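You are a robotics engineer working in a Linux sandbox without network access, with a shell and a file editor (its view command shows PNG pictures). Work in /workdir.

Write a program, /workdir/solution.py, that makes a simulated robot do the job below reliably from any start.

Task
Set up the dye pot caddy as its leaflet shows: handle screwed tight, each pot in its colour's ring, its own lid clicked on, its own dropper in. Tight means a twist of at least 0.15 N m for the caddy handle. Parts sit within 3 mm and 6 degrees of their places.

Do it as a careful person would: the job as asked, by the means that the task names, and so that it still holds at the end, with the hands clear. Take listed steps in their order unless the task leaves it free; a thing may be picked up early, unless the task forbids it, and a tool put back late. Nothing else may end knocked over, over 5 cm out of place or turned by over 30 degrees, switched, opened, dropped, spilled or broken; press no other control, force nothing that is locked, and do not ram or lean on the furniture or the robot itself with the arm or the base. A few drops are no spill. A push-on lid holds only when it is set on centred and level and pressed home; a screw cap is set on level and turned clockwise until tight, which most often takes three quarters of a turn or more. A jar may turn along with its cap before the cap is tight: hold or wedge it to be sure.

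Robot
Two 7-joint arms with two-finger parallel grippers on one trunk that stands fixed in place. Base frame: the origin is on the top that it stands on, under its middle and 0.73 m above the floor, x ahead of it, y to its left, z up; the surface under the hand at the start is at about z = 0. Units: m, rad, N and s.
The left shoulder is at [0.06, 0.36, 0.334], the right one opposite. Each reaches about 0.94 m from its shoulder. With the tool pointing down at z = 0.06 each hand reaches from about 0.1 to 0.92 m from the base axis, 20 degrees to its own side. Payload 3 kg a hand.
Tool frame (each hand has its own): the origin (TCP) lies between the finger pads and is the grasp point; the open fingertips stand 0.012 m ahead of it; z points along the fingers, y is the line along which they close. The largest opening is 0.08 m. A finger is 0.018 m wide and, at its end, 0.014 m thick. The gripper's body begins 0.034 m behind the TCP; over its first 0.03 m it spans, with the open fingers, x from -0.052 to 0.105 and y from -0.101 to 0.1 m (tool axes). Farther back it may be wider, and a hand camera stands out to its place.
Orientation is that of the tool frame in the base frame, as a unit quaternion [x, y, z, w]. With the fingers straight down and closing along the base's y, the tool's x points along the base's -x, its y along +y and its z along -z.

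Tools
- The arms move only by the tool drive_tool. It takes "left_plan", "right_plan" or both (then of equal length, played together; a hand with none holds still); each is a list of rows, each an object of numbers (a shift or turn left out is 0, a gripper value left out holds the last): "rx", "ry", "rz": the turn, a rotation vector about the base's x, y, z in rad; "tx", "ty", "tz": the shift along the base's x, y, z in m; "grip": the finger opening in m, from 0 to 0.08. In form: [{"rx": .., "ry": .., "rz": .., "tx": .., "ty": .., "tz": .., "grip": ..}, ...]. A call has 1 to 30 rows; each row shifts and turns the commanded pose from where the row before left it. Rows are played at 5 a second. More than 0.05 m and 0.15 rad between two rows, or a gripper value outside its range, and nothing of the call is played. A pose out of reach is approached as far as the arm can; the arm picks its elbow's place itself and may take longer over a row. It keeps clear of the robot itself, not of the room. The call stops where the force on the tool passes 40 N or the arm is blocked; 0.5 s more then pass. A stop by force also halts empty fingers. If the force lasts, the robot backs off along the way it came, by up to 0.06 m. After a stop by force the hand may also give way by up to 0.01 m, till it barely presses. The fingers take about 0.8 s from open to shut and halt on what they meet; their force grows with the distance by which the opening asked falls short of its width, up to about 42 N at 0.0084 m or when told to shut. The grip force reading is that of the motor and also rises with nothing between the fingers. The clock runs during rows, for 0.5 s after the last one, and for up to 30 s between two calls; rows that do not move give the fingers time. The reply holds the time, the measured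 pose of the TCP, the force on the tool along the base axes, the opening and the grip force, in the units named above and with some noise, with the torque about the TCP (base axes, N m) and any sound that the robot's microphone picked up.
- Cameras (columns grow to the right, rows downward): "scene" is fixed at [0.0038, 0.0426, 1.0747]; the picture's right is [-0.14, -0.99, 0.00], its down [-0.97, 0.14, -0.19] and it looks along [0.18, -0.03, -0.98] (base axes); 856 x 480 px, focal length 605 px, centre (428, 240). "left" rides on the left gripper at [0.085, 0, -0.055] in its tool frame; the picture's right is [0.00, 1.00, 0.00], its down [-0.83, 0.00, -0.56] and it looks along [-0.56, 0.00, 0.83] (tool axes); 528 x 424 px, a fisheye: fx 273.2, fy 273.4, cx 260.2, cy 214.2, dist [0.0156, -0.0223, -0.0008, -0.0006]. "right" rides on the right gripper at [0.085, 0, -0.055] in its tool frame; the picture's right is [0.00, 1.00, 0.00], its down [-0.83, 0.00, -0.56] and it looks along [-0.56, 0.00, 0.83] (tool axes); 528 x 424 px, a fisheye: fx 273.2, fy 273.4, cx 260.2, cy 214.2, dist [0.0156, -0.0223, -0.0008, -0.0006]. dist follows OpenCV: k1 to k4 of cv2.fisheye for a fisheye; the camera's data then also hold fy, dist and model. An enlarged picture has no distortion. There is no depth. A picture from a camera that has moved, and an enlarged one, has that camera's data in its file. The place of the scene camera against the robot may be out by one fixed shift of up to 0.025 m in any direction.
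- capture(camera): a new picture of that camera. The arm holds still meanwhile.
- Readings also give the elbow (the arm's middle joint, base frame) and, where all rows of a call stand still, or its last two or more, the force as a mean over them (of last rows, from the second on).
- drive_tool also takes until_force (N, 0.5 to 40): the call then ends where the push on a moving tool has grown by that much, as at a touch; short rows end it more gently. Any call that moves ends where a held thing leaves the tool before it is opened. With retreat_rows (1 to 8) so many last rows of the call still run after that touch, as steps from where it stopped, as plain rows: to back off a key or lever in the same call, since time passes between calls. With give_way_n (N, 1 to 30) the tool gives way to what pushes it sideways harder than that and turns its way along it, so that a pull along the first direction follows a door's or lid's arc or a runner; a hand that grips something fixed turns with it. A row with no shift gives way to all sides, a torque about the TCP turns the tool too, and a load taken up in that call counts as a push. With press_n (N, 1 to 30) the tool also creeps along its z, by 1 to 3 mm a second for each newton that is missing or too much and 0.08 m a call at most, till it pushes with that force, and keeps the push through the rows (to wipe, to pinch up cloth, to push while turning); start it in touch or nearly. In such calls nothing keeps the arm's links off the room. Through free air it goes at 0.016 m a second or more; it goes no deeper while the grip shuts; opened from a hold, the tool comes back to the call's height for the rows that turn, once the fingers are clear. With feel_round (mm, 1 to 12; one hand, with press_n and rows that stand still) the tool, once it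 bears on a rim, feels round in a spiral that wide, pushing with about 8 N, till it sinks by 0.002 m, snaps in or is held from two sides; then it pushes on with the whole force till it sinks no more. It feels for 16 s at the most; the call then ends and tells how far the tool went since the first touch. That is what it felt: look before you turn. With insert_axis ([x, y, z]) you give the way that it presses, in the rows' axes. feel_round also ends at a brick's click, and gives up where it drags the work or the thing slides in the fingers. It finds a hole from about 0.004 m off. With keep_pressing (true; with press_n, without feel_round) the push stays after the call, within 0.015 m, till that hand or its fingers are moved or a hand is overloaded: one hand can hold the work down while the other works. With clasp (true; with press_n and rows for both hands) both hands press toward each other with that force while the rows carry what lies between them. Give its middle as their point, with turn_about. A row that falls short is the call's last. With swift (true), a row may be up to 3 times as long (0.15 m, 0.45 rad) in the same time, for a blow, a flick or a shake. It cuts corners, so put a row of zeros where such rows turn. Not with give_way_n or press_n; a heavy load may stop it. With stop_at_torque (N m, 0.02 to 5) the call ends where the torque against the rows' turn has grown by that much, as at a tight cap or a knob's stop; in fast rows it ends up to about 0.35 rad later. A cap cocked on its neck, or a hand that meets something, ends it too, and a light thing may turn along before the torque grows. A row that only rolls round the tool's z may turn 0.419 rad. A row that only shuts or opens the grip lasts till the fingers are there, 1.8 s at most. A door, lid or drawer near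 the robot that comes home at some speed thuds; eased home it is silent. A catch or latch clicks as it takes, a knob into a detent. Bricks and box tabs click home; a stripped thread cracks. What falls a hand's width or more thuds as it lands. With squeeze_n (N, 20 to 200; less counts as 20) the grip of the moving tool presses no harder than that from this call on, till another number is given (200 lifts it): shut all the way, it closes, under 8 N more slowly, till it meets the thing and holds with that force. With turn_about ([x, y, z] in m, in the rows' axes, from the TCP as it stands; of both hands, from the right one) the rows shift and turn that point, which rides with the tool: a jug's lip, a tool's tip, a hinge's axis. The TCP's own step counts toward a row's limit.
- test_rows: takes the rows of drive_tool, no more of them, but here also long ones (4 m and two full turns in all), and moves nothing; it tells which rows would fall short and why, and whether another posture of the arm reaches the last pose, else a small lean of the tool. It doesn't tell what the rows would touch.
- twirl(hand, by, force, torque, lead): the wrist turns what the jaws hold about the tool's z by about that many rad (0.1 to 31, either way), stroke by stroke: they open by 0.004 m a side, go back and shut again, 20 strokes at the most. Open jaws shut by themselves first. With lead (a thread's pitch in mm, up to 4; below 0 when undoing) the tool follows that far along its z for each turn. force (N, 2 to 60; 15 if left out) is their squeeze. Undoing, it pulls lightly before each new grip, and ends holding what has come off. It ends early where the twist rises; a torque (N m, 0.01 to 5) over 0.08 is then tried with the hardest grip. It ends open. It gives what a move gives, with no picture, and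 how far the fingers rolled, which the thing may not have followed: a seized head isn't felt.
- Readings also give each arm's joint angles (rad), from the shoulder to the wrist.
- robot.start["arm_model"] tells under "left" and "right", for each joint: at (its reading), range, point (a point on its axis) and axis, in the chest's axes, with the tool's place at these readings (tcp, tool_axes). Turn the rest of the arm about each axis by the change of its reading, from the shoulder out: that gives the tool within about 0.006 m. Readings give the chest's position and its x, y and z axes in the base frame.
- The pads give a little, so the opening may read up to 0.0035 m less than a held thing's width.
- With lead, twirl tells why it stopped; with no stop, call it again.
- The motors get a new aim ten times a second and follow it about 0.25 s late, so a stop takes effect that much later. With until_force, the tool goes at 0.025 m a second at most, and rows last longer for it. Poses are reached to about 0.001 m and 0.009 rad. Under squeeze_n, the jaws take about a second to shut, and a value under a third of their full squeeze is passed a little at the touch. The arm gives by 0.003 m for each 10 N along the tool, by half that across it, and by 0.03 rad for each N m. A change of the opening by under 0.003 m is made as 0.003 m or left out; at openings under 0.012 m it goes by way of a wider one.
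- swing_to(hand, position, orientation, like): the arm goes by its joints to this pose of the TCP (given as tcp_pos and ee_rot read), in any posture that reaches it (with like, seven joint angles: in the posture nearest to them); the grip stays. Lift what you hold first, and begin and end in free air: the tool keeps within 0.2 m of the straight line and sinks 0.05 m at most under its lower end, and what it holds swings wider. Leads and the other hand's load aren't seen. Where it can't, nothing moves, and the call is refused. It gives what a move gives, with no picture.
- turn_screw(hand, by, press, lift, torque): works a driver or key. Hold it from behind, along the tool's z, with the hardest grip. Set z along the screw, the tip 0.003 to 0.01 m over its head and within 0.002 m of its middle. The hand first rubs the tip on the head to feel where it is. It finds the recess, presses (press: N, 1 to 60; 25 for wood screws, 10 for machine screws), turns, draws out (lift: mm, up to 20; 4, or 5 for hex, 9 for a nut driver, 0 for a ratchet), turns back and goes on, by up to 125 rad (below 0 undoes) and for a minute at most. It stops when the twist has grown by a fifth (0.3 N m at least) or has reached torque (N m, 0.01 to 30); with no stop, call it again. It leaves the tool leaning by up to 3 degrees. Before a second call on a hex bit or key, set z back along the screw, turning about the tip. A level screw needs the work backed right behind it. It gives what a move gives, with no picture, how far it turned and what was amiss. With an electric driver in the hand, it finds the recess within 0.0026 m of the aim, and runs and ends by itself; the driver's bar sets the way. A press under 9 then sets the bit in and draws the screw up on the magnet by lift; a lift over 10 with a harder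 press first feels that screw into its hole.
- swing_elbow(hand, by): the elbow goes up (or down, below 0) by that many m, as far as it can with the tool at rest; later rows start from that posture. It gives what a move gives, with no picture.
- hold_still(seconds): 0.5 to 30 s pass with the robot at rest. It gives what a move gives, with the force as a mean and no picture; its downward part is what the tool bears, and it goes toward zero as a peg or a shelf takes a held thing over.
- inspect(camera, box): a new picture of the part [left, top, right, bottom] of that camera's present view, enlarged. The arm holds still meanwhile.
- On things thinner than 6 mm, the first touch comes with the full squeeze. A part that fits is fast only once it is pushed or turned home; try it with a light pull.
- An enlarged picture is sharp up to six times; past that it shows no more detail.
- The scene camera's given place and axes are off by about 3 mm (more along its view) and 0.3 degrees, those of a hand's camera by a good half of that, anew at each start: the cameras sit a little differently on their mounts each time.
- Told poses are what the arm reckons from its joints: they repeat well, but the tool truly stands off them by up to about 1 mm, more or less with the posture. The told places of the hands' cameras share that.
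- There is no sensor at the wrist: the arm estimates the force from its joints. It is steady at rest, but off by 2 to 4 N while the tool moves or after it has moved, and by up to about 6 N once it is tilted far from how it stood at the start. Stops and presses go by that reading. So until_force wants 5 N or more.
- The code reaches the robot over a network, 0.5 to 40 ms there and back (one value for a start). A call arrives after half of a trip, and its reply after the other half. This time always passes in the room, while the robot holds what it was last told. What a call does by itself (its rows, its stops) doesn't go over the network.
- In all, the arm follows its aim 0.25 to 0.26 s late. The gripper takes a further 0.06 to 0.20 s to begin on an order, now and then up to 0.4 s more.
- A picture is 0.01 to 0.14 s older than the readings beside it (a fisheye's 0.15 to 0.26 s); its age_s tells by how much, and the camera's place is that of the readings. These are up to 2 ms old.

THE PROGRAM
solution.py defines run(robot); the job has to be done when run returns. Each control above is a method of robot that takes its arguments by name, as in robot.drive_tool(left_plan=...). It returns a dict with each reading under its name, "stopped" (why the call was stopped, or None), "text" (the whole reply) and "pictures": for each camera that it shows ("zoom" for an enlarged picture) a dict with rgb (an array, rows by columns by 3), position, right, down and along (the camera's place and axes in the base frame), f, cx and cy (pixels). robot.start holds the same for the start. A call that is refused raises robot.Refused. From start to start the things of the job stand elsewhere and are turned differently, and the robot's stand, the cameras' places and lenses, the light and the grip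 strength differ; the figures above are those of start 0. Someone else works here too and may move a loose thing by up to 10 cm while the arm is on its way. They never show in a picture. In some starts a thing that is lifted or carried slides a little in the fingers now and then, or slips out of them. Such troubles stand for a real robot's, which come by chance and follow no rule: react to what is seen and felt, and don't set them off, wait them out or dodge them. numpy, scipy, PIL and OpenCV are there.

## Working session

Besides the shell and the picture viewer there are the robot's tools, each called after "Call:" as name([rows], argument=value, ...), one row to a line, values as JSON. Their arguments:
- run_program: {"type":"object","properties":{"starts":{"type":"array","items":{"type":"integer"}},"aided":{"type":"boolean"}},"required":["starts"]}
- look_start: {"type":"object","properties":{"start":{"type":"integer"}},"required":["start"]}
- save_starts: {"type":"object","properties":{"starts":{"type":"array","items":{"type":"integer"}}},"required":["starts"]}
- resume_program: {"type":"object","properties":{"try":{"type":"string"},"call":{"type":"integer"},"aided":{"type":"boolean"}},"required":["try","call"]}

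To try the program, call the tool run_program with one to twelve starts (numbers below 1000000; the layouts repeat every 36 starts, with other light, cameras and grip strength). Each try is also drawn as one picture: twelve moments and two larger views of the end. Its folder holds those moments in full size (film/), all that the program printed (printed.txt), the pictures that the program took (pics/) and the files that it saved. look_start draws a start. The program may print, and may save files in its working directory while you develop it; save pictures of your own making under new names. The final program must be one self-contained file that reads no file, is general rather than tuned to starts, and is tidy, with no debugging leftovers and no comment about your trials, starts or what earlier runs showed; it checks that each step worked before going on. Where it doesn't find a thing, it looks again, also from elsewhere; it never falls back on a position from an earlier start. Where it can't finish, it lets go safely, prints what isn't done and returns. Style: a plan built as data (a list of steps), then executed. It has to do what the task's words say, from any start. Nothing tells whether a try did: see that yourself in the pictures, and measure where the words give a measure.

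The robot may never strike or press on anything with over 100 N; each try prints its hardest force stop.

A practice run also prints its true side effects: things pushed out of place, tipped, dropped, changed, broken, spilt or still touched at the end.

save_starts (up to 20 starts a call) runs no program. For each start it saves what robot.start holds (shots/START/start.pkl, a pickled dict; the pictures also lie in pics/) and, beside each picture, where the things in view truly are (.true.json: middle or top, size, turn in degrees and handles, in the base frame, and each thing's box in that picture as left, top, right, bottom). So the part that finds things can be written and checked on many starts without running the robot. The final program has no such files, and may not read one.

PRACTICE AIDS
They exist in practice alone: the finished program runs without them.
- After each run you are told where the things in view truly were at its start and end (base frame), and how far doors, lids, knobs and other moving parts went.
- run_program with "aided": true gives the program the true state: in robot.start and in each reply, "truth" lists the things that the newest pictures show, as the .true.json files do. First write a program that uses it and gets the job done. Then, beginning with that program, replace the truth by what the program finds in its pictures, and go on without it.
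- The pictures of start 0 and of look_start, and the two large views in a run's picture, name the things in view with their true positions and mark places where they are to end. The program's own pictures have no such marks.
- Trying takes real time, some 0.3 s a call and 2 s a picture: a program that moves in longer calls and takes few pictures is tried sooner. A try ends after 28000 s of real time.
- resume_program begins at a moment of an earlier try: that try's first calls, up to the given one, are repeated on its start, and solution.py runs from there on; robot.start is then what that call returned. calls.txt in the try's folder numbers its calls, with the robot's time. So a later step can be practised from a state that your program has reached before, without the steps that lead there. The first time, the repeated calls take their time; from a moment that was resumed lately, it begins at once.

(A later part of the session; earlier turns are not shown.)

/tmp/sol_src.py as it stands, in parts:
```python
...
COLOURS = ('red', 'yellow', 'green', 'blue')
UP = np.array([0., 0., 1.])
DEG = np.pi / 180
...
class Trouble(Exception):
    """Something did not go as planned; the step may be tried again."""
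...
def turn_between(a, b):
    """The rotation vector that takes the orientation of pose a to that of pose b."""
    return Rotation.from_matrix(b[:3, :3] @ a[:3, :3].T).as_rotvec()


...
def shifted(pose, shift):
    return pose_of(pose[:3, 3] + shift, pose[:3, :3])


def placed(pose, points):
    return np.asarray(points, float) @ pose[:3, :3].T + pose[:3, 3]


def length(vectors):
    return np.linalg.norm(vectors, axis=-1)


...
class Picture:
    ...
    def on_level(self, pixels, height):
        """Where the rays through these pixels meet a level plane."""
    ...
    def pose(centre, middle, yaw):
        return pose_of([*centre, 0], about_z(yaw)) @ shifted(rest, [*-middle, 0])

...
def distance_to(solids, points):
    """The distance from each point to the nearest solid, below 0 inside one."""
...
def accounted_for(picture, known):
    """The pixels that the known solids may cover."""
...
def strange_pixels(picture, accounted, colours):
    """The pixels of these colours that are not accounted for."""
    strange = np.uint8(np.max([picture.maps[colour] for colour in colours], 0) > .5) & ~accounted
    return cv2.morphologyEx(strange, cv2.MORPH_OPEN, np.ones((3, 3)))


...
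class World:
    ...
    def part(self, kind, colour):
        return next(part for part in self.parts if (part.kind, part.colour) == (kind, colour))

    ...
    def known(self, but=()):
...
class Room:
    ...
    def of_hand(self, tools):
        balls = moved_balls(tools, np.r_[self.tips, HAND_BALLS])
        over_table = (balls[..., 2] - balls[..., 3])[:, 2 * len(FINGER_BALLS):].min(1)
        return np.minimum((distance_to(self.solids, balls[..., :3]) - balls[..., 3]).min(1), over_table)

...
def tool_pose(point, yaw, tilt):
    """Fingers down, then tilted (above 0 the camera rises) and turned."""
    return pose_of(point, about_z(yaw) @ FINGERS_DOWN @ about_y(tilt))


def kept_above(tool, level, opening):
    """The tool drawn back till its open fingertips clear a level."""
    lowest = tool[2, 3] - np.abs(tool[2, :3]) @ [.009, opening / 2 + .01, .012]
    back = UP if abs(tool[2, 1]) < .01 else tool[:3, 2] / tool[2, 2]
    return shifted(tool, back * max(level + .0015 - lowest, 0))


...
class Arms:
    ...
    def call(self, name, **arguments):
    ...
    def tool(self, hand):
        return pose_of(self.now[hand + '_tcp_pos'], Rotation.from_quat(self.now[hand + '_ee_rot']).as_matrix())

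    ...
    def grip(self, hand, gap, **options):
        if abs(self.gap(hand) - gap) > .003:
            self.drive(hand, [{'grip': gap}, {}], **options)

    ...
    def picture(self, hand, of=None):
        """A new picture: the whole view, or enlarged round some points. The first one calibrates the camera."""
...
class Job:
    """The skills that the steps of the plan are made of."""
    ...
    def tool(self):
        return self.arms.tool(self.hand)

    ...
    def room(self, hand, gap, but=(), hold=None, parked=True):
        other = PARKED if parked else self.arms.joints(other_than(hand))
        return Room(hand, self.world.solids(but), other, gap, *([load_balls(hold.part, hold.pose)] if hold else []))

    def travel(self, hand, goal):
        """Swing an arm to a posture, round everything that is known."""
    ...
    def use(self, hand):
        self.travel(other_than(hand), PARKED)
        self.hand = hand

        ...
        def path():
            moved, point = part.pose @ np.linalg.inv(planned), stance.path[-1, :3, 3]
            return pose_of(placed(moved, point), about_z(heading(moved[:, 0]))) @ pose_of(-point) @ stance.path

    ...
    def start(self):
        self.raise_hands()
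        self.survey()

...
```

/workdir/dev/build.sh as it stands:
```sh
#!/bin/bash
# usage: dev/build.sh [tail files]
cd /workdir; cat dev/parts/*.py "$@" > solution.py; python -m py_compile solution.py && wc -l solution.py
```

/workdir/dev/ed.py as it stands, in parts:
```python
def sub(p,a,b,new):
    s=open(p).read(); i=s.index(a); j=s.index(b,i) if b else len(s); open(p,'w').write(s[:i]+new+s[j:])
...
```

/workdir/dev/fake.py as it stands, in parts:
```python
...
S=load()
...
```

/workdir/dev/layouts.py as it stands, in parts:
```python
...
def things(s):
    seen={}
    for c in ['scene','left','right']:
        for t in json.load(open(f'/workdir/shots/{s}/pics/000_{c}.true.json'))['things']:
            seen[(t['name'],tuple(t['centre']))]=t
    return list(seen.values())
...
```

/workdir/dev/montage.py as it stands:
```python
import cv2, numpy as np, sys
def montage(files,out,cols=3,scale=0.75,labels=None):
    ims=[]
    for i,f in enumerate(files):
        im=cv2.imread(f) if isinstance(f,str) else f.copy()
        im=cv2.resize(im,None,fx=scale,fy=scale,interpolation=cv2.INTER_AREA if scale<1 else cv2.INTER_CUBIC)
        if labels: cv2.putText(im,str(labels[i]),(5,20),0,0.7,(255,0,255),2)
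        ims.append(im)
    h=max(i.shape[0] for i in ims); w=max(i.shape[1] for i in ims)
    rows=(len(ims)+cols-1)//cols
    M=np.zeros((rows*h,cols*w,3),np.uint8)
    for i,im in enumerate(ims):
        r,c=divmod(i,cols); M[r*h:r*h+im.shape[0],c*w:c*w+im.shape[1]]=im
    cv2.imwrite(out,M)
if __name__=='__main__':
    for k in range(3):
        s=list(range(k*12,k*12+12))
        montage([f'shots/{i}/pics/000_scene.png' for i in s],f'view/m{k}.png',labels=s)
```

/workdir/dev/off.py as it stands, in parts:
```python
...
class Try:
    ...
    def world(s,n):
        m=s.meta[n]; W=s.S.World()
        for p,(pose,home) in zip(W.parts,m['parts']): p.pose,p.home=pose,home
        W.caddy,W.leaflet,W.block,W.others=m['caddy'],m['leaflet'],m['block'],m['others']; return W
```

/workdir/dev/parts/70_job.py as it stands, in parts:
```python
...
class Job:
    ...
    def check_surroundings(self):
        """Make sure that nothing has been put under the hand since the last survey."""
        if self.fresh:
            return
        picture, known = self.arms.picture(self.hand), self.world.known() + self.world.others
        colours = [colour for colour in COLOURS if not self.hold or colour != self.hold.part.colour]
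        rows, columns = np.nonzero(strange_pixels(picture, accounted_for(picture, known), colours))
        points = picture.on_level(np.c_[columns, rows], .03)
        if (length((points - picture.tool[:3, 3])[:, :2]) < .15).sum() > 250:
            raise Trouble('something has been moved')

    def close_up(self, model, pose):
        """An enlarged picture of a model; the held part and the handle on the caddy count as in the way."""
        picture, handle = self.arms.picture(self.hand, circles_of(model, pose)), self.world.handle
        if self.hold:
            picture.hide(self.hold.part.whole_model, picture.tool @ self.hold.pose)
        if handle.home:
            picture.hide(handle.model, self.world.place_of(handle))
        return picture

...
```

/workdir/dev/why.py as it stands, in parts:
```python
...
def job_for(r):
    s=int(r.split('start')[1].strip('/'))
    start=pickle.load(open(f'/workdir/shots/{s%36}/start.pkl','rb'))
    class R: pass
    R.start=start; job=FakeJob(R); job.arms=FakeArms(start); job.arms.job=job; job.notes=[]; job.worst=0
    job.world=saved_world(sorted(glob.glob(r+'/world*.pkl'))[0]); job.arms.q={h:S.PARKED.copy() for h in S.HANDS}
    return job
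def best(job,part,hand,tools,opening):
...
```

```bash
cd /workdir && ls runs | tail -40 | tr '\n' ' '; echo; grep -H -B3 "left the tool" runs/*/log.txt | cut -c1-260
```

```text
018_start0 019_start0 020_start0 021_start10 021_start26 021_start3 021_start4 022_start0 023_start1 023_start13 023_start5 023_start8 024_start112 024_start115 024_start117 024_start118 024_start119 024_start120 024_start123 024_start127 024_start137 024_start139 024_start142 024_start143 025_start151 025_start154 025_start155 025_start156 025_start163 025_start173 025_start178 025_start179 026_start180 026_start182 026_start183 026_start184 026_start186 026_start189 026_start190 026_start194 
runs/025_start154/log.txt- 107  176.4 look_in_hand by [0. 0. 0.] swing 0.0 lean 91.9 ERR [ 0.1 -0.6  0.6] tilt 92  score 0.86
runs/025_start154/log.txt- 107  176.4 take True 
runs/025_start154/log.txt- 107  176.4 put_down [ 0.36   -0.1806  0.    ]
runs/025_start154/log.txt: 108  179.6     swing r dq 0.98  -> p [ 0.3675 -0.1633  0.1319] F [-1.  0.  1.] gap 0.0 STOP: stopped (right hand): the held thing left the tool; the commanded pose is now the measured one  
runs/025_start154/log.txt: 108  179.6 travel TROUBLE stopped (right hand): the held thing left the tool; the commanded pose is now the measured one
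--
runs/025_start156/log.txt-  70  111.2 take True 
runs/025_start156/log.txt-  70  111.2 put_down [ 0.48   -0.3691  0.    ]
runs/025_start156/log.txt-  70  111.2    REFUSED swing_to was refused: it found no way there; nothing moved
runs/025_start156/log.txt:  71  113.1     swing r dq 0.40  -> p [ 0.4515 -0.3524  0.1048] F [0. 1. 0.] gap 0.0 STOP: stopped (right hand): the held thing left the tool; the commanded pose is now the measured one  
runs/025_start156/log.txt:  71  113.1 travel TROUBLE stopped (right hand): the held thing left the tool; the commanded pose is now the measured one
--
runs/025_start179/log.txt-  38   57.7 look_at handle moved 1.8 ERR [ 0.1  0.1 -3.2] tilt 92  score 0.67 0.52
runs/025_start179/log.txt-  39   59.1     drive r [-0.0019  0.0001 -0.0005 -0.0006 -0.0016  0.0014]  -> p [ 0.3822 -0.2008  0.0175] F [-0.  2.  0.] gap 0.0337   
runs/025_start179/log.txt-  40   60.4     drive r [0 0 0 0 0 0] {'squeeze_n': 200} -> p [ 0.3822 -0.2008  0.0175] F [-0.  3.  1.] gap 0.0207   
runs/025_start179/log.txt:  41   61.8     drive r [ 0.0016  0.0004  0.0792 -0.0011 -0.0017 -0.008 ]  -> p [ 0.3832 -0.2001  0.0963] F [-1.  1. -1.] gap 0.0 STOP: stopped in row 6 (right hand): the held thing left the tool; the commanded pose is now the measure
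--
runs/025_start179/log.txt- 105  153.2     inspect r {'box': [129, 130, 383, 384]} 
runs/025_start179/log.txt- 105  153.2 look_at handle moved 0.4 ERR [2.5 0.4 0. ] tilt 0  score 0.80
runs/025_start179/log.txt- 106  155.1     drive r [0 0 0 0 0 0] {'squeeze_n': 200} -> p [ 0.4029 -0.1977  0.1189] F [-0. -0.  2.] gap 0.0347   
runs/025_start179/log.txt: 107  156.1     drive r [-0.0003 -0.0006  0.0803  0.0011  0.0043 -0.0007]  -> p [ 0.4023 -0.1989  0.1995] F [ 1.  0. -2.] gap 0.0133 STOP: stopped in row 4 (right hand): the held thing left the tool; the commanded pose is now the meas
--
runs/026_start183/log.txt- 388  559.5 look_in_hand by [ 0.9 -0.2  4. ] swing 0.3 lean 0.3 ERR [-0.   0.6  0.2] tilt 0  score 0.66 0.95 0.95 0.62 0.37 0.37 0.24 0.35
runs/026_start183/log.txt- 389  559.5     inspect l {'box': [197, 58, 322, 184]} 
runs/026_start183/log.txt- 389  559.5 look_at_caddy [ 0.1915 -0.0885  0.0002] -15.7 ERR [-0.5  1.5  0.2] tilt 0 yaw -16.0  score 0.92
runs/026_start183/log.txt: 391  562.2     drive l [-0.0004 -0.001  -0.089  -0.0028 -0.005   0.    ]  -> p [ 0.2585 -0.051   0.1218] F [-2. -0. -1.] gap 0.0 STOP: stopped in row 3 (left hand): the held thing left the tool; the commanded pose is now the measured
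```

```bash
cd /workdir && cat dev/off.py dev/ed.py dev/sum.sh dev/lg.sh dev/why.py
```

```text
# offline helpers: load parts as one module + survey pictures
import glob, json, sys, types, cv2, numpy as np
sys.path.insert(0,'/workdir/dev')
from layouts import things
from montage import montage
def load(upto='99'):
    m=types.ModuleType('sol'); sys.modules['sol']=m
    src=''.join(open(f).read() for f in sorted(glob.glob('/workdir/dev/parts/*.py')) if f.split('/')[-1][:2]<=upto)
    open('/tmp/sol_src.py','w').write(src); exec(compile(src,'/tmp/sol_src.py','exec'),m.__dict__); return m
def raw(f):
    d=json.load(open(f[:-4]+'.json')); d['rgb']=cv2.imread(f)[...,::-1].copy(); return d
CAMAX=np.array([[0,1,0],[-.8255,0,-.5644],[-.5644,0,.8255]])
def tool_of(S,d):
    A=np.array([d['right'],d['down'],d['along']]); R=A.T@CAMAX; return S.pose_of(np.array(d['position'])-R@[.085,0,-.055],R)
def picture(S,f,hand=None,gap=.08,**k):
    hand=hand or ('left' if 'left' in f.split('/')[-1] else 'right'); d=raw(f)
    p=S.Picture(d,S.white_of(raw('/'.join(f.split('/')[:-1])+f'/000_{hand}.png')['rgb']),tool_of(S,d),gap,**k); p.rgb=d['rgb']; return p
SURV=(0,1,3,7,9,10,11,13,15,19,21,29)
def survey(S,s): return [picture(S,f) for f in sorted(glob.glob(f'/workdir/runs/013_start{s}/pics/*.png')) if '000_' not in f]
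def draw(S,p,items,scale=1):
    im=cv2.resize(p.rgb[...,::-1].copy(),None,fx=scale,fy=scale,interpolation=cv2.INTER_CUBIC)
    for model,pose in items:
        for c,X,N in S.outline(p,model,pose):
            for u in p.project(X): cv2.circle(im,tuple(np.int32(((u+.5)*scale-.5)*16)),int(16*max(.6,.4*scale)),(255,0,255),-1,cv2.LINE_AA,4)
    return im
def calibrated(S,f,hand=None,gap=.08):
    hand=hand or ('left' if 'left' in f.split('/')[-1] else 'right')
    return picture(S,f,hand,gap,mount=S.mount_of(picture(S,'/'.join(f.split('/')[:-1])+f'/000_{hand}.png')))
def survey(S,s): return [calibrated(S,f) for f in sorted(glob.glob(f'/workdir/runs/013_start{s}/pics/*.png')) if '000_' not in f]
import pickle
class Try:
    """pictures of a try by the call number of log.txt, with the world as it was known then"""
    def __init__(s,S,R):
        s.S=S; s.R=R=glob.glob(f'/workdir/runs/{R}*')[0]; meta=pickle.load(open(R+'/pics.pkl','rb'))
        files=[f for f in sorted(glob.glob(R+'/pics/*.png'),key=lambda f:int(f.split('/')[-1].split('_')[0])) if '/000_' not in f]
        s.meta={m['n']:dict(m,file=f) for m,f in zip(meta,files)}
        for h in ('left','right'):
            ms=[m for m in s.meta.values() if m['hand']==h]
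            if ms and np.abs(ms[0]['eye']).max()<.02:
                d=json.load(open(ms[0]['file'][:-4]+'.json')); mount=S.placed(np.linalg.inv(ms[0]['tool']),d['position'])+ms[0]['eye']
                for m in ms: m['old']=S.placed(np.linalg.inv(m['tool']),json.load(open(m['file'][:-4]+'.json'))['position'])+m['eye']; m['eye']=mount
    def pic(s,n,old=False):
        m=s.meta[n]; d=raw(m['file']); p=s.S.Picture(d,m['white'],m['tool'],m['gap'],m['old' if old else 'eye']); p.rgb=d['rgb']; return p
    def world(s,n):
        m=s.meta[n]; W=s.S.World()
        for p,(pose,home) in zip(W.parts,m['parts']): p.pose,p.home=pose,home
        W.caddy,W.leaflet,W.block,W.others=m['caddy'],m['leaflet'],m['block'],m['others']; return W
def sub(p,a,b,new):
    s=open(p).read(); i=s.index(a); j=s.index(b,i) if b else len(s); open(p,'w').write(s[:i]+new+s[j:])
def rep(p,a,new):
    s=open(p).read(); assert a in s,(p,a); open(p,'w').write(s.replace(a,new))
H,T,V,W,B,M,J,P=['/workdir/dev/parts/%s.py'%n for n in('10_head','20_things','30_vision','40_world','50_body','60_motion','70_job','80_plan')]
#!/bin/bash
# anomalies of tries
for r in "$@"; do echo "== $r $(tail -1 $r/log.txt)"
grep -E 'seat False|TROUBLE|REFUSED|NONE|SHORT|thud|put_down|tighten turned|Traceback|take False|look_in_hand by.*(-|[ \[])([3-9]|[1-9][0-9])\.[0-9]*[] ].*swing' $r/log.txt | sed -E 's/ +/ /g; s/height //; s/swing_to was refused: //; s/; nothing moved//; s/SHORT row ([0-9]) \(row [0-9]: the arm would/SHORT\1/; s/; no clear.*//; s/^ ?([0-9]+) [0-9.]+ /\1 /' | cut -c1-${W:-110} | tr '\n' '|'; echo; done
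#!/bin/bash
# short view of a try's log
grep -vE '^ *[0-9]+ +[0-9.]+     (swing|capture|test_rows|inspect)|take True|options$|fit_part done' "$1/log.txt" | grep -vP '^ *\d+ +[\d.]+     drive(?!.*(STOP|HEARD|press_n))' | grep -vP 'look_in_hand.*\]$' | sed -E 's/STOP: stopped in row ([0-9]+) \([a-z ]+\): the /STOP\1 /; s/ +/ /g; s/insert_axis.: \[0, 0, -1\]//' | cut -c1-${2:-170}
import sys; sys.path.insert(0,'/workdir/dev')
from fake import *
def job_for(r):
    s=int(r.split('start')[1].strip('/'))
    start=pickle.load(open(f'/workdir/shots/{s%36}/start.pkl','rb'))
    class R: pass
    R.start=start; job=FakeJob(R); job.arms=FakeArms(start); job.arms.job=job; job.notes=[]; job.worst=0
    job.world=saved_world(sorted(glob.glob(r+'/world*.pkl'))[0]); job.arms.q={h:S.PARKED.copy() for h in S.HANDS}
    return job
def best(job,part,hand,tools,opening):
    room=job.room(hand,opening,[part]); out=[]
    hc=room.of_hand(tools)
    for T,c in zip(tools,hc):
        if c<-.03: continue
        q=S.postures(hand,T)
        if len(q):
            q=q[::3]; a=room.of_arm(q); k=np.argmax(a); out.append((a[k],c,np.degrees(S.heading(T[:,1]))-90,q[k]))
    return hc.max(),sorted(out,key=lambda o:-o[0])
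if __name__=='__main__':
    np.set_printoptions(precision=2,suppress=True)
    job=job_for(sys.argv[1]); part=job.world.part(sys.argv[2],sys.argv[3])
    for p in job.world.parts:
        if p is part or p.kind==part.kind: break
        p.home=True
    for g in S.grasps(part):
        for hand in S.HANDS:
            hc,o=best(job,part,hand,g.tools,g.opening); T=g.tools[0]
            if o: print(hand[0],'tilt %.0f pen %.1f h %.3f'%(np.degrees(np.arctan2(T[2,0],-T[2,2])),g.penalty,(np.linalg.inv(part.pose)@T)[2,3]),'handmax %.3f'%hc,'n ik',len(o),'best arm %.3f hand %.3f yaw %.0f'%o[0][:3],o[0][3],'stances',len(job.picking(part,hand,g)))
```

```bash
cd /workdir && python - <<'E'
import sys; sys.path.insert(0,'dev')
from ed import *
sub(J,"        picture, known = self.arms.picture(self.hand), self.world.known() + self.world.others","    def close_up",'''        picture, known = self.arms.picture(self.hand), self.world.known() + self.world.others
        colours = [colour for colour in COLOURS if not self.hold or colour != self.hold.part.colour]
        rows, columns = np.nonzero(strange_pixels(picture, accounted_for(picture, known), colours)[::3, ::3])
        ends = picture.on_level(3 * np.c_[columns, rows], .01)
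        rays = np.linspace(picture.eye, ends[length((ends - picture.tool[:3, 3])[:, :2]) < .16], 50)
        if (distance_to(known, rays).min(0) > .008).sum() > 28:
            raise Trouble('something has been moved')

''')
E
grep -n -E "SHORT|take_stance|TROUBLE|====" runs/026_start190/log.txt | tail -60 | cut -c1-330
```

```text
757: 649 1054.5     test_rows r  SHORT row 3, 4, 5 (row 3: the arm would meet the robot's body; short by 0.018 m and 0.0 rad; no clear posture reaches the last pose from here; it does with the tool turned by [0.052, -0.227, -0.14] rad about the base axes)
759: 651 1056.6     test_rows r  SHORT row 5 (row 5: the arm would meet the robot's body; short by 0.004 m and 0.0 rad; no clear posture reaches the last pose from here; it does with the tool turned by [0.209, 0.14, 0.087] rad about the base axes)
761: 653 1058.2     test_rows r  SHORT row 3, 4, 5 (row 3: the arm would meet the robot's body; short by 0.016 m and 0.0 rad; no clear posture reaches the last pose from here; it does with the tool turned by [0.209, 0.14, 0.087] rad about the base axes)
763: 655 1059.5     test_rows r  SHORT row 3, 4, 5 (row 3: the arm would meet the robot's body; short by 0.016 m and 0.0 rad; no clear posture reaches the last pose from here; it does with the tool turned by [0.157, 0.175, 0.087] rad about the base axes)
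764: 655 1059.5 take_stance NONE of 23 
769: 658 1066.8     test_rows r  SHORT row 5 (row 5: the arm would meet the robot's body; short by 0.01 m and 0.0 rad; no clear posture reaches the last pose from here; it does with the tool turned by [0.052, -0.227, -0.14] rad about the base axes)
771: 660 1068.1     test_rows r  SHORT row 3, 4, 5 (row 3: the arm would meet the robot's body; short by 0.015 m and 0.0 rad; no clear posture reaches the last pose from here; it does with the tool turned by [0.192, 0.157, 0.087] rad about the base axes)
774: 663 1073.8     test_rows r  SHORT row 5 (row 5: the arm would meet the robot's body; short by 0.02 m and 0.0 rad; no clear posture reaches the last pose from here)
775: 663 1073.8 travel TROUBLE there is no clear way for the arm
776: 663 1073.8 take_stance NONE of 11 cpu 4.8
779: 663 1073.8 travel TROUBLE there is no clear way for the arm
780: 663 1073.8 take_stance NONE of 2 cpu 4.4
782: 663 1073.8 fit_part TROUBLE the green lid cannot be taken so that it fits its place
824: 718 1158.3 fit_part ========== green lid
830: 723 1183.4     test_rows r  SHORT row 3, 4, 5 (row 3: the arm would meet the robot's body; short by 0.016 m and 0.0 rad; no clear posture reaches the last pose from here; it does with the tool turned by [0.052, -0.227, -0.14] rad about the base axes)
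832: 725 1186.1     test_rows r  SHORT row 5 (row 5: the arm would meet the robot's body; short by 0.004 m and 0.0 rad; no clear posture reaches the last pose from here; it does with the tool turned by [0.209, 0.14, 0.087] rad about the base axes)
834: 727 1187.6     test_rows r  SHORT row 3, 4, 5 (row 3: the arm would meet the robot's body; short by 0.015 m and 0.0 rad; no clear posture reaches the last pose from here; it does with the tool turned by [0.209, 0.14, 0.087] rad about the base axes)
836: 729 1188.9     test_rows r  SHORT row 3, 4, 5 (row 3: the arm would meet the robot's body; short by 0.016 m and 0.0 rad; no clear posture reaches the last pose from here; it does with the tool turned by [0.157, 0.175, 0.087] rad about the base axes)
837: 729 1188.9 take_stance NONE of 23 
842: 732 1196.0     test_rows r  SHORT row 5 (row 5: the arm would meet the robot's body; short by 0.011 m and 0.0 rad; no clear posture reaches the last pose from here; it does with the tool turned by [0.052, -0.227, -0.14] rad about the base axes)
844: 734 1197.3     test_rows r  SHORT row 3, 4, 5 (row 3: the arm would meet the robot's body; short by 0.015 m and 0.0 rad; no clear posture reaches the last pose from here; it does with the tool turned by [0.192, 0.157, 0.087] rad about the base axes)
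847: 737 1203.1     test_rows r  SHORT row 5 (row 5: the arm would meet the robot's body; short by 0.02 m and 0.0 rad; no clear posture reaches the last pose from here)
848: 737 1203.1 travel TROUBLE there is no clear way for the arm
849: 737 1203.1 take_stance NONE of 11 cpu 4.7
852: 737 1203.1 travel TROUBLE there is no clear way for the arm
853: 737 1203.1 take_stance NONE of 2 cpu 4.3
855: 737 1203.1 fit_part TROUBLE the green lid cannot be taken so that it fits its place
897: 792 1287.1 fit_part ========== green lid
903: 797 1312.1     test_rows r  SHORT row 3, 4, 5 (row 3: the arm would meet the robot's body; short by 0.016 m and 0.0 rad; no clear posture reaches the last pose from here; it does with the tool turned by [0.052, -0.227, -0.14] rad about the base axes)
905: 799 1314.8     test_rows r  SHORT row 5 (row 5: the arm would meet the robot's body; short by 0.005 m and 0.0 rad; no clear posture reaches the last pose from here; it does with the tool turned by [0.209, 0.14, 0.087] rad about the base axes)
907: 801 1316.3     test_rows r  SHORT row 3, 4, 5 (row 3: the arm would meet the robot's body; short by 0.016 m and 0.0 rad; no clear posture reaches the last pose from here; it does with the tool turned by [0.209, 0.14, 0.087] rad about the base axes)
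909: 803 1317.6     test_rows r  SHORT row 3, 4, 5 (row 3: the arm would meet the robot's body; short by 0.016 m and 0.0 rad; no clear posture reaches the last pose from here; it does with the tool turned by [0.157, 0.175, 0.087] rad about the base axes)
910: 803 1317.6 take_stance NONE of 23 
915: 806 1324.8     test_rows r  SHORT row 5 (row 5: the arm would meet the robot's body; short by 0.01 m and 0.0 rad; no clear posture reaches the last pose from here; it does with the tool turned by [0.052, -0.227, -0.14] rad about the base axes)
917: 808 1326.1     test_rows r  SHORT row 3, 4, 5 (row 3: the arm would meet the robot's body; short by 0.015 m and 0.0 rad; no clear posture reaches the last pose from here; it does with the tool turned by [0.192, 0.157, 0.087] rad about the base axes)
920: 811 1331.9     test_rows r  SHORT row 5 (row 5: the arm would meet the robot's body; short by 0.02 m and 0.0 rad; no clear posture reaches the last pose from here)
921: 811 1331.9 travel TROUBLE there is no clear way for the arm
922: 811 1331.9 take_stance NONE of 11 cpu 5.5
925: 811 1331.9 travel TROUBLE there is no clear way for the arm
926: 811 1331.9 take_stance NONE of 2 cpu 5.0
928: 811 1331.9 fit_part TROUBLE the green lid cannot be taken so that it fits its place
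970: 866 1419.2 fit_part ========== green lid
976: 871 1444.5     test_rows r  SHORT row 3, 4, 5 (row 3: the arm would meet the robot's body; short by 0.018 m and 0.0 rad; no clear posture reaches the last pose from here; it does with the tool turned by [0.052, -0.227, -0.14] rad about the base axes)
978: 873 1446.5     test_rows r  SHORT row 5 (row 5: the arm would meet the robot's body; short by 0.004 m and 0.0 rad; no clear posture reaches the last pose from here; it does with the tool turned by [0.209, 0.14, 0.087] rad about the base axes)
985: 880 1458.9     test_rows r  SHORT row 5 (row 5: the arm would meet the robot's body; short by 0.005 m and 0.0 rad; no clear posture reaches the last pose from here; it does with the tool turned by [0.209, 0.14, 0.087] rad about the base axes)
987: 882 1460.4     test_rows r  SHORT row 3, 4, 5 (row 3: the arm would meet the robot's body; short by 0.016 m and 0.0 rad; no clear posture reaches the last pose from here; it does with the tool turned by [0.157, 0.175, 0.087] rad about the base axes)
988: 882 1460.4 take_stance NONE of 23 
993: 885 1467.3     test_rows r  SHORT row 5 (row 5: the arm would meet the robot's body; short by 0.011 m and 0.0 rad; no clear posture reaches the last pose from here; it does with the tool turned by [0.14, 0.209, 0.087] rad about the base axes)
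995: 887 1468.6     test_rows r  SHORT row 3, 4, 5 (row 3: the arm would meet the robot's body; short by 0.015 m and 0.0 rad; no clear posture reaches the last pose from here; it does with the tool turned by [0.192, 0.157, 0.087] rad about the base axes)
998: 890 1474.4     test_rows r  SHORT row 4, 5 (row 4: the arm would meet the robot's body; short by 0.004 m and 0.0 rad; no clear posture reaches the last pose from here)
999: 890 1474.4 travel TROUBLE there is no clear way for the arm
1000: 890 1474.4 take_stance NONE of 11 cpu 4.8
1003: 890 1474.4 travel TROUBLE there is no clear way for the arm
1004: 890 1474.4 take_stance NONE of 2 cpu 4.4
1006: 890 1474.4 fit_part TROUBLE the green lid cannot be taken so that it fits its place
1048: 945 1560.6 fit_part ========== green lid
1054: 950 1584.1     test_rows r  SHORT row 3, 4, 5 (row 3: the arm would meet the robot's body; short by 0.018 m and 0.0 rad; no clear posture reaches the last pose from here; it does with the tool turned by [0.052, -0.227, -0.14] rad about the base axes)
1057: 952 1586.0 take_stance right yaw 82 tilt -30 roll 0 cost 3.27 q [ 0.87  0.51  0.58  2.23 -1.87  0.22  1.69] 
1064: 957 1592.7 take TROUBLE the fingers met something on the way to the green lid
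1065: 957 1592.7 finish ==========
```

```bash
cd /workdir && cat dev/layouts.py | head -30; python - <<'E'
import sys; sys.path.insert(0,'dev')
from layouts import things
import numpy as np
for s in range(36):
    T=things(s)
    T=T if isinstance(T,list) else list(T.values())
    out=[]
    for t in T:
        if t['name'] in('caddy handle','dye pot','pot lid','dropper','pot caddy'):
            c=np.array(t['centre'][:2]); d=min(np.linalg.norm(c-[.06,.36]),np.linalg.norm(c-[.06,-.36])); m=np.linalg.norm(c)
            if d<.2 or m<.16: out.append('%s(%.2f,%.2f) d%.3f'%(t['name'].split()[-1],*c,d))
    print(s,*out)
E
```

```text
import json, numpy as np, cv2, sys
sys.path.insert(0,'dev')
from montage import montage
def things(s):
    seen={}
    for c in ['scene','left','right']:
        for t in json.load(open(f'/workdir/shots/{s}/pics/000_{c}.true.json'))['things']:
            seen[(t['name'],tuple(t['centre']))]=t
    return list(seen.values())
def draw(s):
    S=240; im=np.full((230,320,3),255,np.uint8)
    px=lambda p:(int(160-p[1]*S),int(205-p[0]*S))
    for y in (.36,-.36): cv2.circle(im,px((.06,y)),int(.09*S),(150,150,150),-1)
    cv2.circle(im,px((0,0)),int(.045*S),(0,0,0),-1)
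    for t in things(s):
        c=np.array(t['centre'][:2]);a=np.radians(t['yaw']);u=np.array([np.cos(a),np.sin(a)]);v=np.array([-u[1],u[0]])
        n=t['name']
        if n in('dye pot','pot lid','dropper'):
            cv2.circle(im,px(c),int(t['size'][0]/2*S),{'dye pot':(0,0,255),'pot lid':(255,0,0),'dropper':(0,150,0)}[n],-1)
        else:
            sx,sy=t['size'][:2]
            if n=='caddy handle': sx=.134
            cv2.polylines(im,[np.array([px(c+i*u*sx/2+j*v*sy/2) for i,j in((1,1),(1,-1),(-1,-1),(-1,1))])],True,(0,100,200) if n=='caddy handle' else (0,0,0),1)
    return im
if __name__=='__main__':
    montage([draw(s) for s in range(36)],'view/layouts.png',cols=6,scale=1,labels=list(range(36)))
0 pot(0.24,-0.34) d0.183 lid(0.13,0.24) d0.140 lid(0.24,0.37) d0.176 lid(0.11,0.02) d0.340
1 lid(0.19,0.24) d0.175
2 lid(0.19,0.27) d0.158 lid(0.24,-0.32) d0.182
3 pot(0.15,-0.27) d0.132
4
5 pot(0.20,-0.33) d0.142 handle(0.17,-0.20) d0.199 lid(0.15,-0.04) d0.329 lid(0.12,0.25) d0.127
6 pot(0.23,-0.36) d0.167 pot(0.19,-0.22) d0.196 pot(0.24,0.30) d0.187 lid(0.10,0.10) d0.261
7 lid(0.21,-0.39) d0.152
8 pot(0.23,0.40) d0.173 lid(0.14,0.03) d0.336
9 pot(0.22,0.27) d0.185 lid(0.14,0.06) d0.313
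10 pot(0.08,-0.18) d0.176 lid(0.06,0.23) d0.125
11 lid(0.15,0.01) d0.360
12 pot(0.11,0.19) d0.181 handle(0.16,-0.23) d0.167 lid(0.24,0.39) d0.188
13 lid(0.16,-0.21) d0.176
14 lid(0.11,-0.17) d0.196 lid(0.23,0.35) d0.169
15
16 pot(0.21,0.27) d0.173
17 pot(0.11,0.18) d0.187 lid(0.23,0.34) d0.174 lid(0.18,-0.23) d0.181
18 lid(0.11,-0.07) d0.294
19 lid(0.23,-0.27) d0.196 lid(0.18,-0.42) d0.132
20 pot(0.23,-0.38) d0.172 pot(0.24,0.36) d0.180 lid(0.17,-0.24) d0.161
21 pot(0.15,0.21) d0.177 pot(0.21,0.41) d0.156 handle(0.14,-0.19) d0.186 lid(0.13,-0.06) d0.308
22 pot(0.18,0.22) d0.186 lid(0.12,0.10) d0.272 lid(0.11,-0.08) d0.286
23
24 lid(0.13,-0.22) d0.153
25 lid(0.13,-0.06) d0.307 lid(0.22,0.25) d0.192
26 handle(0.10,-0.12) d0.249 lid(0.21,0.24) d0.196 lid(0.16,-0.24) d0.160 lid(0.24,0.36) d0.178 lid(0.12,0.01) d0.357
27 handle(0.16,-0.19) d0.200
28 lid(0.19,0.22) d0.191
29 pot(0.23,0.33) d0.168 pot(0.14,0.24) d0.146 lid(0.22,-0.33) d0.160 lid(0.02,-0.15) d0.208
30 pot(0.22,0.38) d0.166 lid(0.12,-0.20) d0.177
31 pot(0.19,-0.28) d0.150 lid(0.21,0.36) d0.152
32 pot(0.08,0.13) d0.234 lid(0.22,0.34) d0.164
33 lid(0.17,-0.22) d0.180
34 pot(0.12,0.20) d0.174 handle(0.23,-0.36) d0.166
35 pot(0.14,0.19) d0.189 lid(0.23,0.31) d0.181 lid(0.10,-0.24) d0.130
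```

```bash
cd /workdir && cat > /tmp/l10.py <<'E'
import sys; sys.path.insert(0,'/workdir/dev')
from why import *
np.set_printoptions(precision=2,suppress=True,linewidth=200)
job=job_for('runs/026_start190'); part=job.world.part('lid','green'); print(part.pose[:3,3].round(4).tolist())
for p in job.world.parts:
    if p is not part and p.kind!='dropper' : p.home=True
pt=S.placed(part.pose,S.UP*.017)
for hand in S.HANDS:
  for tilt in (-40,-35,-30,-25,-20,20,30,35,40,45,50,55,60):
    tools=np.array([S.kept_above(S.tool_pose(pt,y,tilt*S.DEG),.012,.04) for y in S.YAWS])
    hc,o=best(job,part,hand,tools,.04)
    print(hand[0],tilt,'%.3f'%hc,[('%.0f'%(x[2]%360),'%.3f'%x[0],'%.3f'%x[1]) for x in o[:5]])
E
OMP_NUM_THREADS=1 python /tmp/l10.py
```

```text
[0.0585, 0.2366, 0.0001]
l -40 0.003 [('90', '0.003', '0.003'), ('98', '0.003', '0.003'), ('82', '0.003', '0.003'), ('68', '0.001', '0.003'), ('75', '0.001', '0.003')]
l -35 0.013 [('90', '-0.006', '0.010'), ('82', '-0.007', '0.013'), ('75', '-0.009', '0.013'), ('98', '-0.013', '0.011'), ('105', '-0.013', '0.011')]
l -30 0.015 []
l -25 0.008 [('142', '-0.029', '-0.024')]
l -20 0.003 [('120', '0.003', '0.003'), ('112', '0.002', '0.002'), ('75', '0.002', '0.002'), ('105', '0.002', '0.002'), ('98', '0.001', '0.001')]
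l 20 -0.028 [('322', '-0.028', '-0.028')]
l 30 -0.020 []
l 35 -0.014 [('248', '-0.020', '-0.020'), ('292', '-0.020', '-0.020'), ('255', '-0.022', '-0.022'), ('285', '-0.022', '-0.022'), ('262', '-0.023', '-0.023')]
l 40 -0.007 [('315', '-0.008', '-0.007'), ('308', '-0.009', '-0.009'), ('240', '-0.010', '-0.010'), ('300', '-0.010', '-0.010'), ('248', '-0.011', '-0.011')]
l 45 0.000 [('315', '0.000', '0.000'), ('308', '-0.001', '-0.001'), ('300', '-0.001', '-0.001'), ('292', '-0.002', '-0.002'), ('285', '-0.003', '-0.003')]
l 50 0.007 [('278', '0.005', '0.005'), ('270', '0.002', '0.007'), ('308', '0.001', '0.001'), ('315', '0.001', '0.001'), ('285', '-0.002', '-0.002')]
l 55 0.013 [('315', '-0.002', '-0.002'), ('308', '-0.004', '-0.004'), ('285', '-0.005', '-0.005'), ('278', '-0.008', '0.003'), ('300', '-0.009', '-0.009')]
l 60 0.009 [('285', '-0.010', '-0.006'), ('232', '-0.011', '-0.009'), ('292', '-0.012', '-0.012'), ('308', '-0.012', '-0.012'), ('315', '-0.012', '-0.012')]
r -40 0.003 [('128', '0.003', '0.003'), ('135', '-0.001', '-0.001'), ('120', '-0.003', '0.003'), ('142', '-0.013', '-0.013'), ('150', '-0.025', '-0.025')]
r -35 0.013 [('75', '0.013', '0.013'), ('105', '0.009', '0.011'), ('68', '0.001', '0.001'), ('128', '0.000', '0.005'), ('135', '-0.004', '-0.004')]
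r -30 0.015 [('82', '0.015', '0.015'), ('105', '0.014', '0.014'), ('98', '0.012', '0.012'), ('90', '0.011', '0.011'), ('75', '0.010', '0.010')]
r -25 0.008 [('105', '0.008', '0.008'), ('82', '0.008', '0.008'), ('98', '0.008', '0.008'), ('90', '0.008', '0.008'), ('120', '0.007', '0.008')]
r -20 0.003 [('120', '0.003', '0.003'), ('112', '0.002', '0.002'), ('75', '0.002', '0.002'), ('105', '0.002', '0.002'), ('82', '0.001', '0.001')]
r 20 -0.028 [('322', '-0.028', '-0.028')]
r 30 -0.020 [('322', '-0.020', '-0.020'), ('315', '-0.021', '-0.021'), ('308', '-0.024', '-0.024'), ('232', '-0.025', '-0.025'), ('240', '-0.027', '-0.027')]
r 35 -0.014 [('315', '-0.014', '-0.014'), ('308', '-0.016', '-0.016'), ('322', '-0.016', '-0.016'), ('240', '-0.019', '-0.019'), ('300', '-0.019', '-0.019')]
r 40 -0.007 [('315', '-0.007', '-0.007'), ('308', '-0.009', '-0.009'), ('240', '-0.010', '-0.010'), ('300', '-0.010', '-0.010'), ('322', '-0.013', '-0.013')]
r 45 0.000 [('315', '0.000', '0.000'), ('308', '-0.001', '-0.001'), ('300', '-0.001', '-0.001'), ('240', '-0.007', '-0.005'), ('322', '-0.009', '-0.009')]
r 50 0.007 [('308', '0.001', '0.001'), ('315', '0.001', '0.001'), ('322', '-0.006', '-0.006'), ('232', '-0.014', '-0.014'), ('330', '-0.019', '-0.019')]
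r 55 0.013 [('315', '-0.002', '-0.002'), ('308', '-0.004', '-0.004'), ('322', '-0.009', '-0.003'), ('232', '-0.012', '-0.012'), ('225', '-0.024', '-0.024')]
r 60 0.009 [('308', '-0.012', '-0.012'), ('315', '-0.012', '-0.012'), ('322', '-0.012', '-0.011'), ('232', '-0.014', '-0.009'), ('225', '-0.022', '-0.022')]
```

View /workdir/shots/10/pics/000_scene.png

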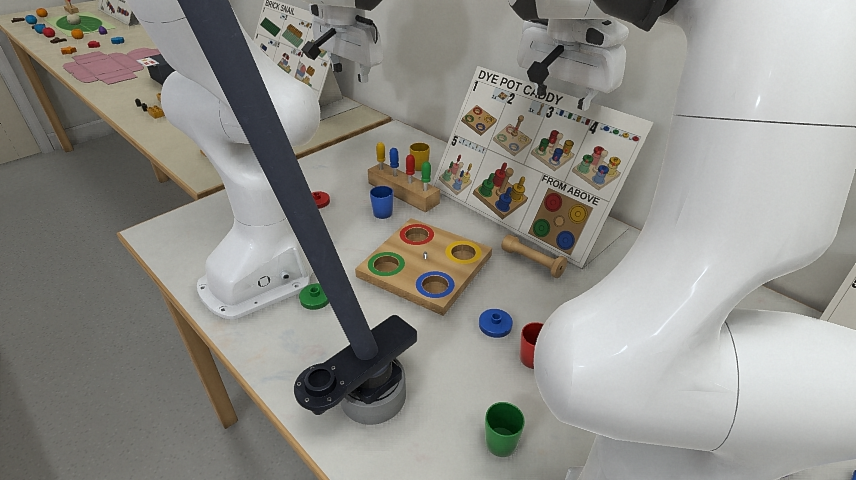

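```bash
cd /workdir && cat > dev/tail_probe.py <<'E'

# ---- probe
import re
def run(robot):
    job = Job(robot); job.start(); arms = job.arms
    part = job.world.part('lid', 'green'); pt = placed(part.pose, UP * .017); print(pt)
    job.use('right'); arms.grip('right', .04)
    out = open('probe.txt', 'w')
    for q in ([0.87, 0.51, 0.58, 2.23, -1.87, 0.22, 1.69],):
        job.travel('right', np.array(q))
        for tilt in (-25, -30, -35, -40):
            for yaw in range(60, 136, 15):
                line = []
                for back in (0, .005):
                    goal = kept_above(tool_pose(pt, yaw * DEG, tilt * DEG), .012, .04)
                    goal = shifted(goal, -back * np.array([np.cos(yaw * DEG), np.sin(yaw * DEG), 0]))
                    a = shifted(goal, -.08 * goal[:3, 2]); t = arms.tool('right')
                    rows = [dict(zip(('tx', 'ty', 'tz', 'rx', 'ry', 'rz'), map(float, np.r_[a[:3, 3] - t[:3, 3], turn_between(t, a)])))]
                    rows += [dict(zip(('tx', 'ty', 'tz'), map(float, .02 * goal[:3, 2])))] * 4
                    r = arms.call('test_rows', right_plan=rows).get('right hand would fall short')
                    line.append((r or 'ok')[:230])
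                print(tilt, yaw, '%.3f' % job.room('right', .04, [part]).of_hand(goal[None])[0], *line, sep=' | ', file=out, flush=True)
E
dev/build.sh dev/tail_probe.py
```

```text
1727 solution.py
```

Call:
run_program(starts=[10], aided=true)

```text
start 10: the program ran to its end; ended at 59 s after 82 calls; force stops 0; side effects: none; picture: runs/027_start10/film.png
truly, at the start (base frame, m): pot caddy middle [0.266, 0.155, 0.019], turned -77.0 degrees; dye pot middle [0.231, -0.131, 0.029], turned -76.0 degrees; dropper middle [0.421, 0.36, 0.058], turned -87.0 degrees; dye pot middle [0.534, 0.446, 0.029], turned 34.0 degrees; dropper middle [0.413, 0.455, 0.058], turned -87.0 degrees; dye pot middle [0.078, -0.185, 0.029], turned -98.0 degrees; dropper middle [0.423, 0.312, 0.058], turned -87.0 degrees; dye pot middle [0.328, 0.355, 0.029], turned -44.0 degrees; dropper middle [0.417, 0.41, 0.058], turned -87.0 degrees; caddy handle middle [0.428, 0.017, 0.02], turned 92.0 degrees; pot lid middle [0.249, 0.498, 0.011], turned -169.0 degrees; pot lid middle [0.501, -0.192, 0.011], turned -17.0 degrees; pot lid middle [0.06, 0.235, 0.011], turned 104.0 degrees; pot lid middle [0.244, -0.041, 0.011], turned -104.0 degrees; dye pot caddy leaflet middle [0.574, 0.14, 0.133], turned -90.0 degrees; dropper block middle [0.418, 0.384, 0.02], turned -87.0 degrees
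truly, at the end (base frame, m): pot caddy middle [0.266, 0.155, 0.019], turned -77.0 degrees; dye pot middle [0.231, -0.131, 0.029], turned -76.0 degrees; dropper middle [0.421, 0.36, 0.058], turned -87.0 degrees; dye pot middle [0.534, 0.446, 0.029], turned 34.0 degrees; dropper middle [0.413, 0.455, 0.058], turned -87.0 degrees; dye pot middle [0.078, -0.185, 0.029], turned -98.0 degrees; dropper middle [0.423, 0.312, 0.058], turned -87.0 degrees; dye pot middle [0.328, 0.355, 0.029], turned -44.0 degrees; dropper middle [0.417, 0.41, 0.058], turned -87.0 degrees; caddy handle middle [0.428, 0.017, 0.02], turned 92.0 degrees; pot lid middle [0.249, 0.498, 0.011], turned -169.0 degrees; pot lid middle [0.06, 0.235, 0.011], turned 104.0 degrees; pot lid middle [0.244, -0.041, 0.011], turned -104.0 degrees; dropper block middle [0.418, 0.384, 0.02], turned -87.0 degrees
[0.05866036 0.2368377  0.01624868]
```

```bash
cd /workdir && sed -E "s/the arm would meet the robot's body; //g; s/ m and 0.0 rad//g; s/no clear posture reaches the last pose from here/NOPOST/g; s/ rad about the base axes//g; s/it does with the tool turned by//g" runs/027_start10/probe.txt | cut -c1-260
```

```text
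-25 | 60 | -0.013 | row 3, 4, 5 (row 3: short by 0.009; NOPOST;  [0.244, 0.419, 0.227]) | row 4, 5 (row 4: short by 0.017; NOPOST;  [0.244, 0.052, 0.07])
-25 | 75 | 0.011 | row 4, 5 (row 4: short by 0.004; NOPOST;  [0.227, 0.122, 0.07]) | row 5 (row 5: short by 0.012; NOPOST;  [0.227, 0.122, 0.07])
-25 | 90 | 0.013 | row 5 (row 5: short by 0.02; NOPOST;  [0.192, 0.175, 0.07]) | row 5 (row 5: short by 0.007; NOPOST;  [0.192, 0.175, 0.07])
-25 | 105 | 0.013 | row 4, 5 (row 4: short by 0.009; NOPOST;  [0.244, 0.07, 0.0]) | row 5 (row 5: short by 0.016; NOPOST;  [0.14, 0.209, 0.07])
-25 | 120 | 0.012 | row 4, 5 (row 4: short by 0.014; NOPOST;  [0.244, -0.419, -0.227]) | row 5 (row 5: short by 0.022; NOPOST;  [0.122, -0.209, -0.105])
-25 | 135 | -0.007 | row 3, 4, 5 (row 3: short by 0.006; NOPOST) | row 4, 5 (row 4: short by 0.014; NOPOST)
-30 | 60 | -0.010 | row 4, 5 (row 4: short by 0.015; NOPOST;  [0.244, 0.052, 0.087]) | row 4, 5 (row 4: short by 0.005; NOPOST;  [0.122, 0.192, 0.14])
-30 | 75 | 0.015 | row 5 (row 5: short by 0.009; NOPOST;  [0.227, 0.105, 0.087]) | ok
-30 | 90 | 0.019 | row 5 (row 5: short by 0.005; NOPOST;  [0.192, 0.157, 0.087]) | ok
-30 | 105 | 0.019 | row 5 (row 5: short by 0.012; NOPOST;  [0.14, 0.209, 0.087]) | ok
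-30 | 120 | 0.012 | row 5 (row 5: short by 0.019; NOPOST;  [0.227, -0.401, -0.262]) | row 5 (row 5: short by 0.009; NOPOST;  [0.105, -0.192, -0.14])
-30 | 135 | -0.003 | row 4, 5 (row 4: short by 0.015; NOPOST) | row 4, 5 (row 4: short by 0.005; NOPOST)
-35 | 60 | -0.007 | row 4, 5 (row 4: short by 0.004; NOPOST;  [0.105, 0.192, 0.157]) | row 5 (row 5: short by 0.015; NOPOST;  [0.105, 0.192, 0.157])
-35 | 75 | 0.013 | ok | ok
-35 | 90 | 0.013 | ok | ok
-35 | 105 | 0.013 | ok | ok
-35 | 120 | 0.012 | row 5 (row 5: short by 0.015; NOPOST;  [0.209, -0.367, -0.297]) | ok
-35 | 135 | 0.000 | row 4, 5 (row 4: short by 0.011; NOPOST) | row 5 (row 5: short by 0.022; NOPOST)
-40 | 60 | -0.004 | row 1, 2, 5 (row 1: short by 0.009 m and 0.157 rad; NOPOST;  [0.105, 0.175, 0.175]) | row 1, 2, 3, 5 (row 1: short by 0.012 m and 0.175 rad; NOPOST;  [0.105, 0.175, 0.175])
-40 | 75 | 0.003 | ok | row 1, 2 (row 1: short by 0.004 m and 0.035 rad; another posture of the arm reaches the last pose)
-40 | 90 | 0.003 | ok | ok
-40 | 105 | 0.003 | ok | ok
-40 | 120 | 0.003 | row 5 (row 5: short by 0.014; NOPOST;  [0.087, 0.209, 0.122]) | ok
-40 | 135 | -0.004 | row 4, 5 (row 4: short by 0.009; NOPOST) | row 5 (row 5: short by 0.02; NOPOST)
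```

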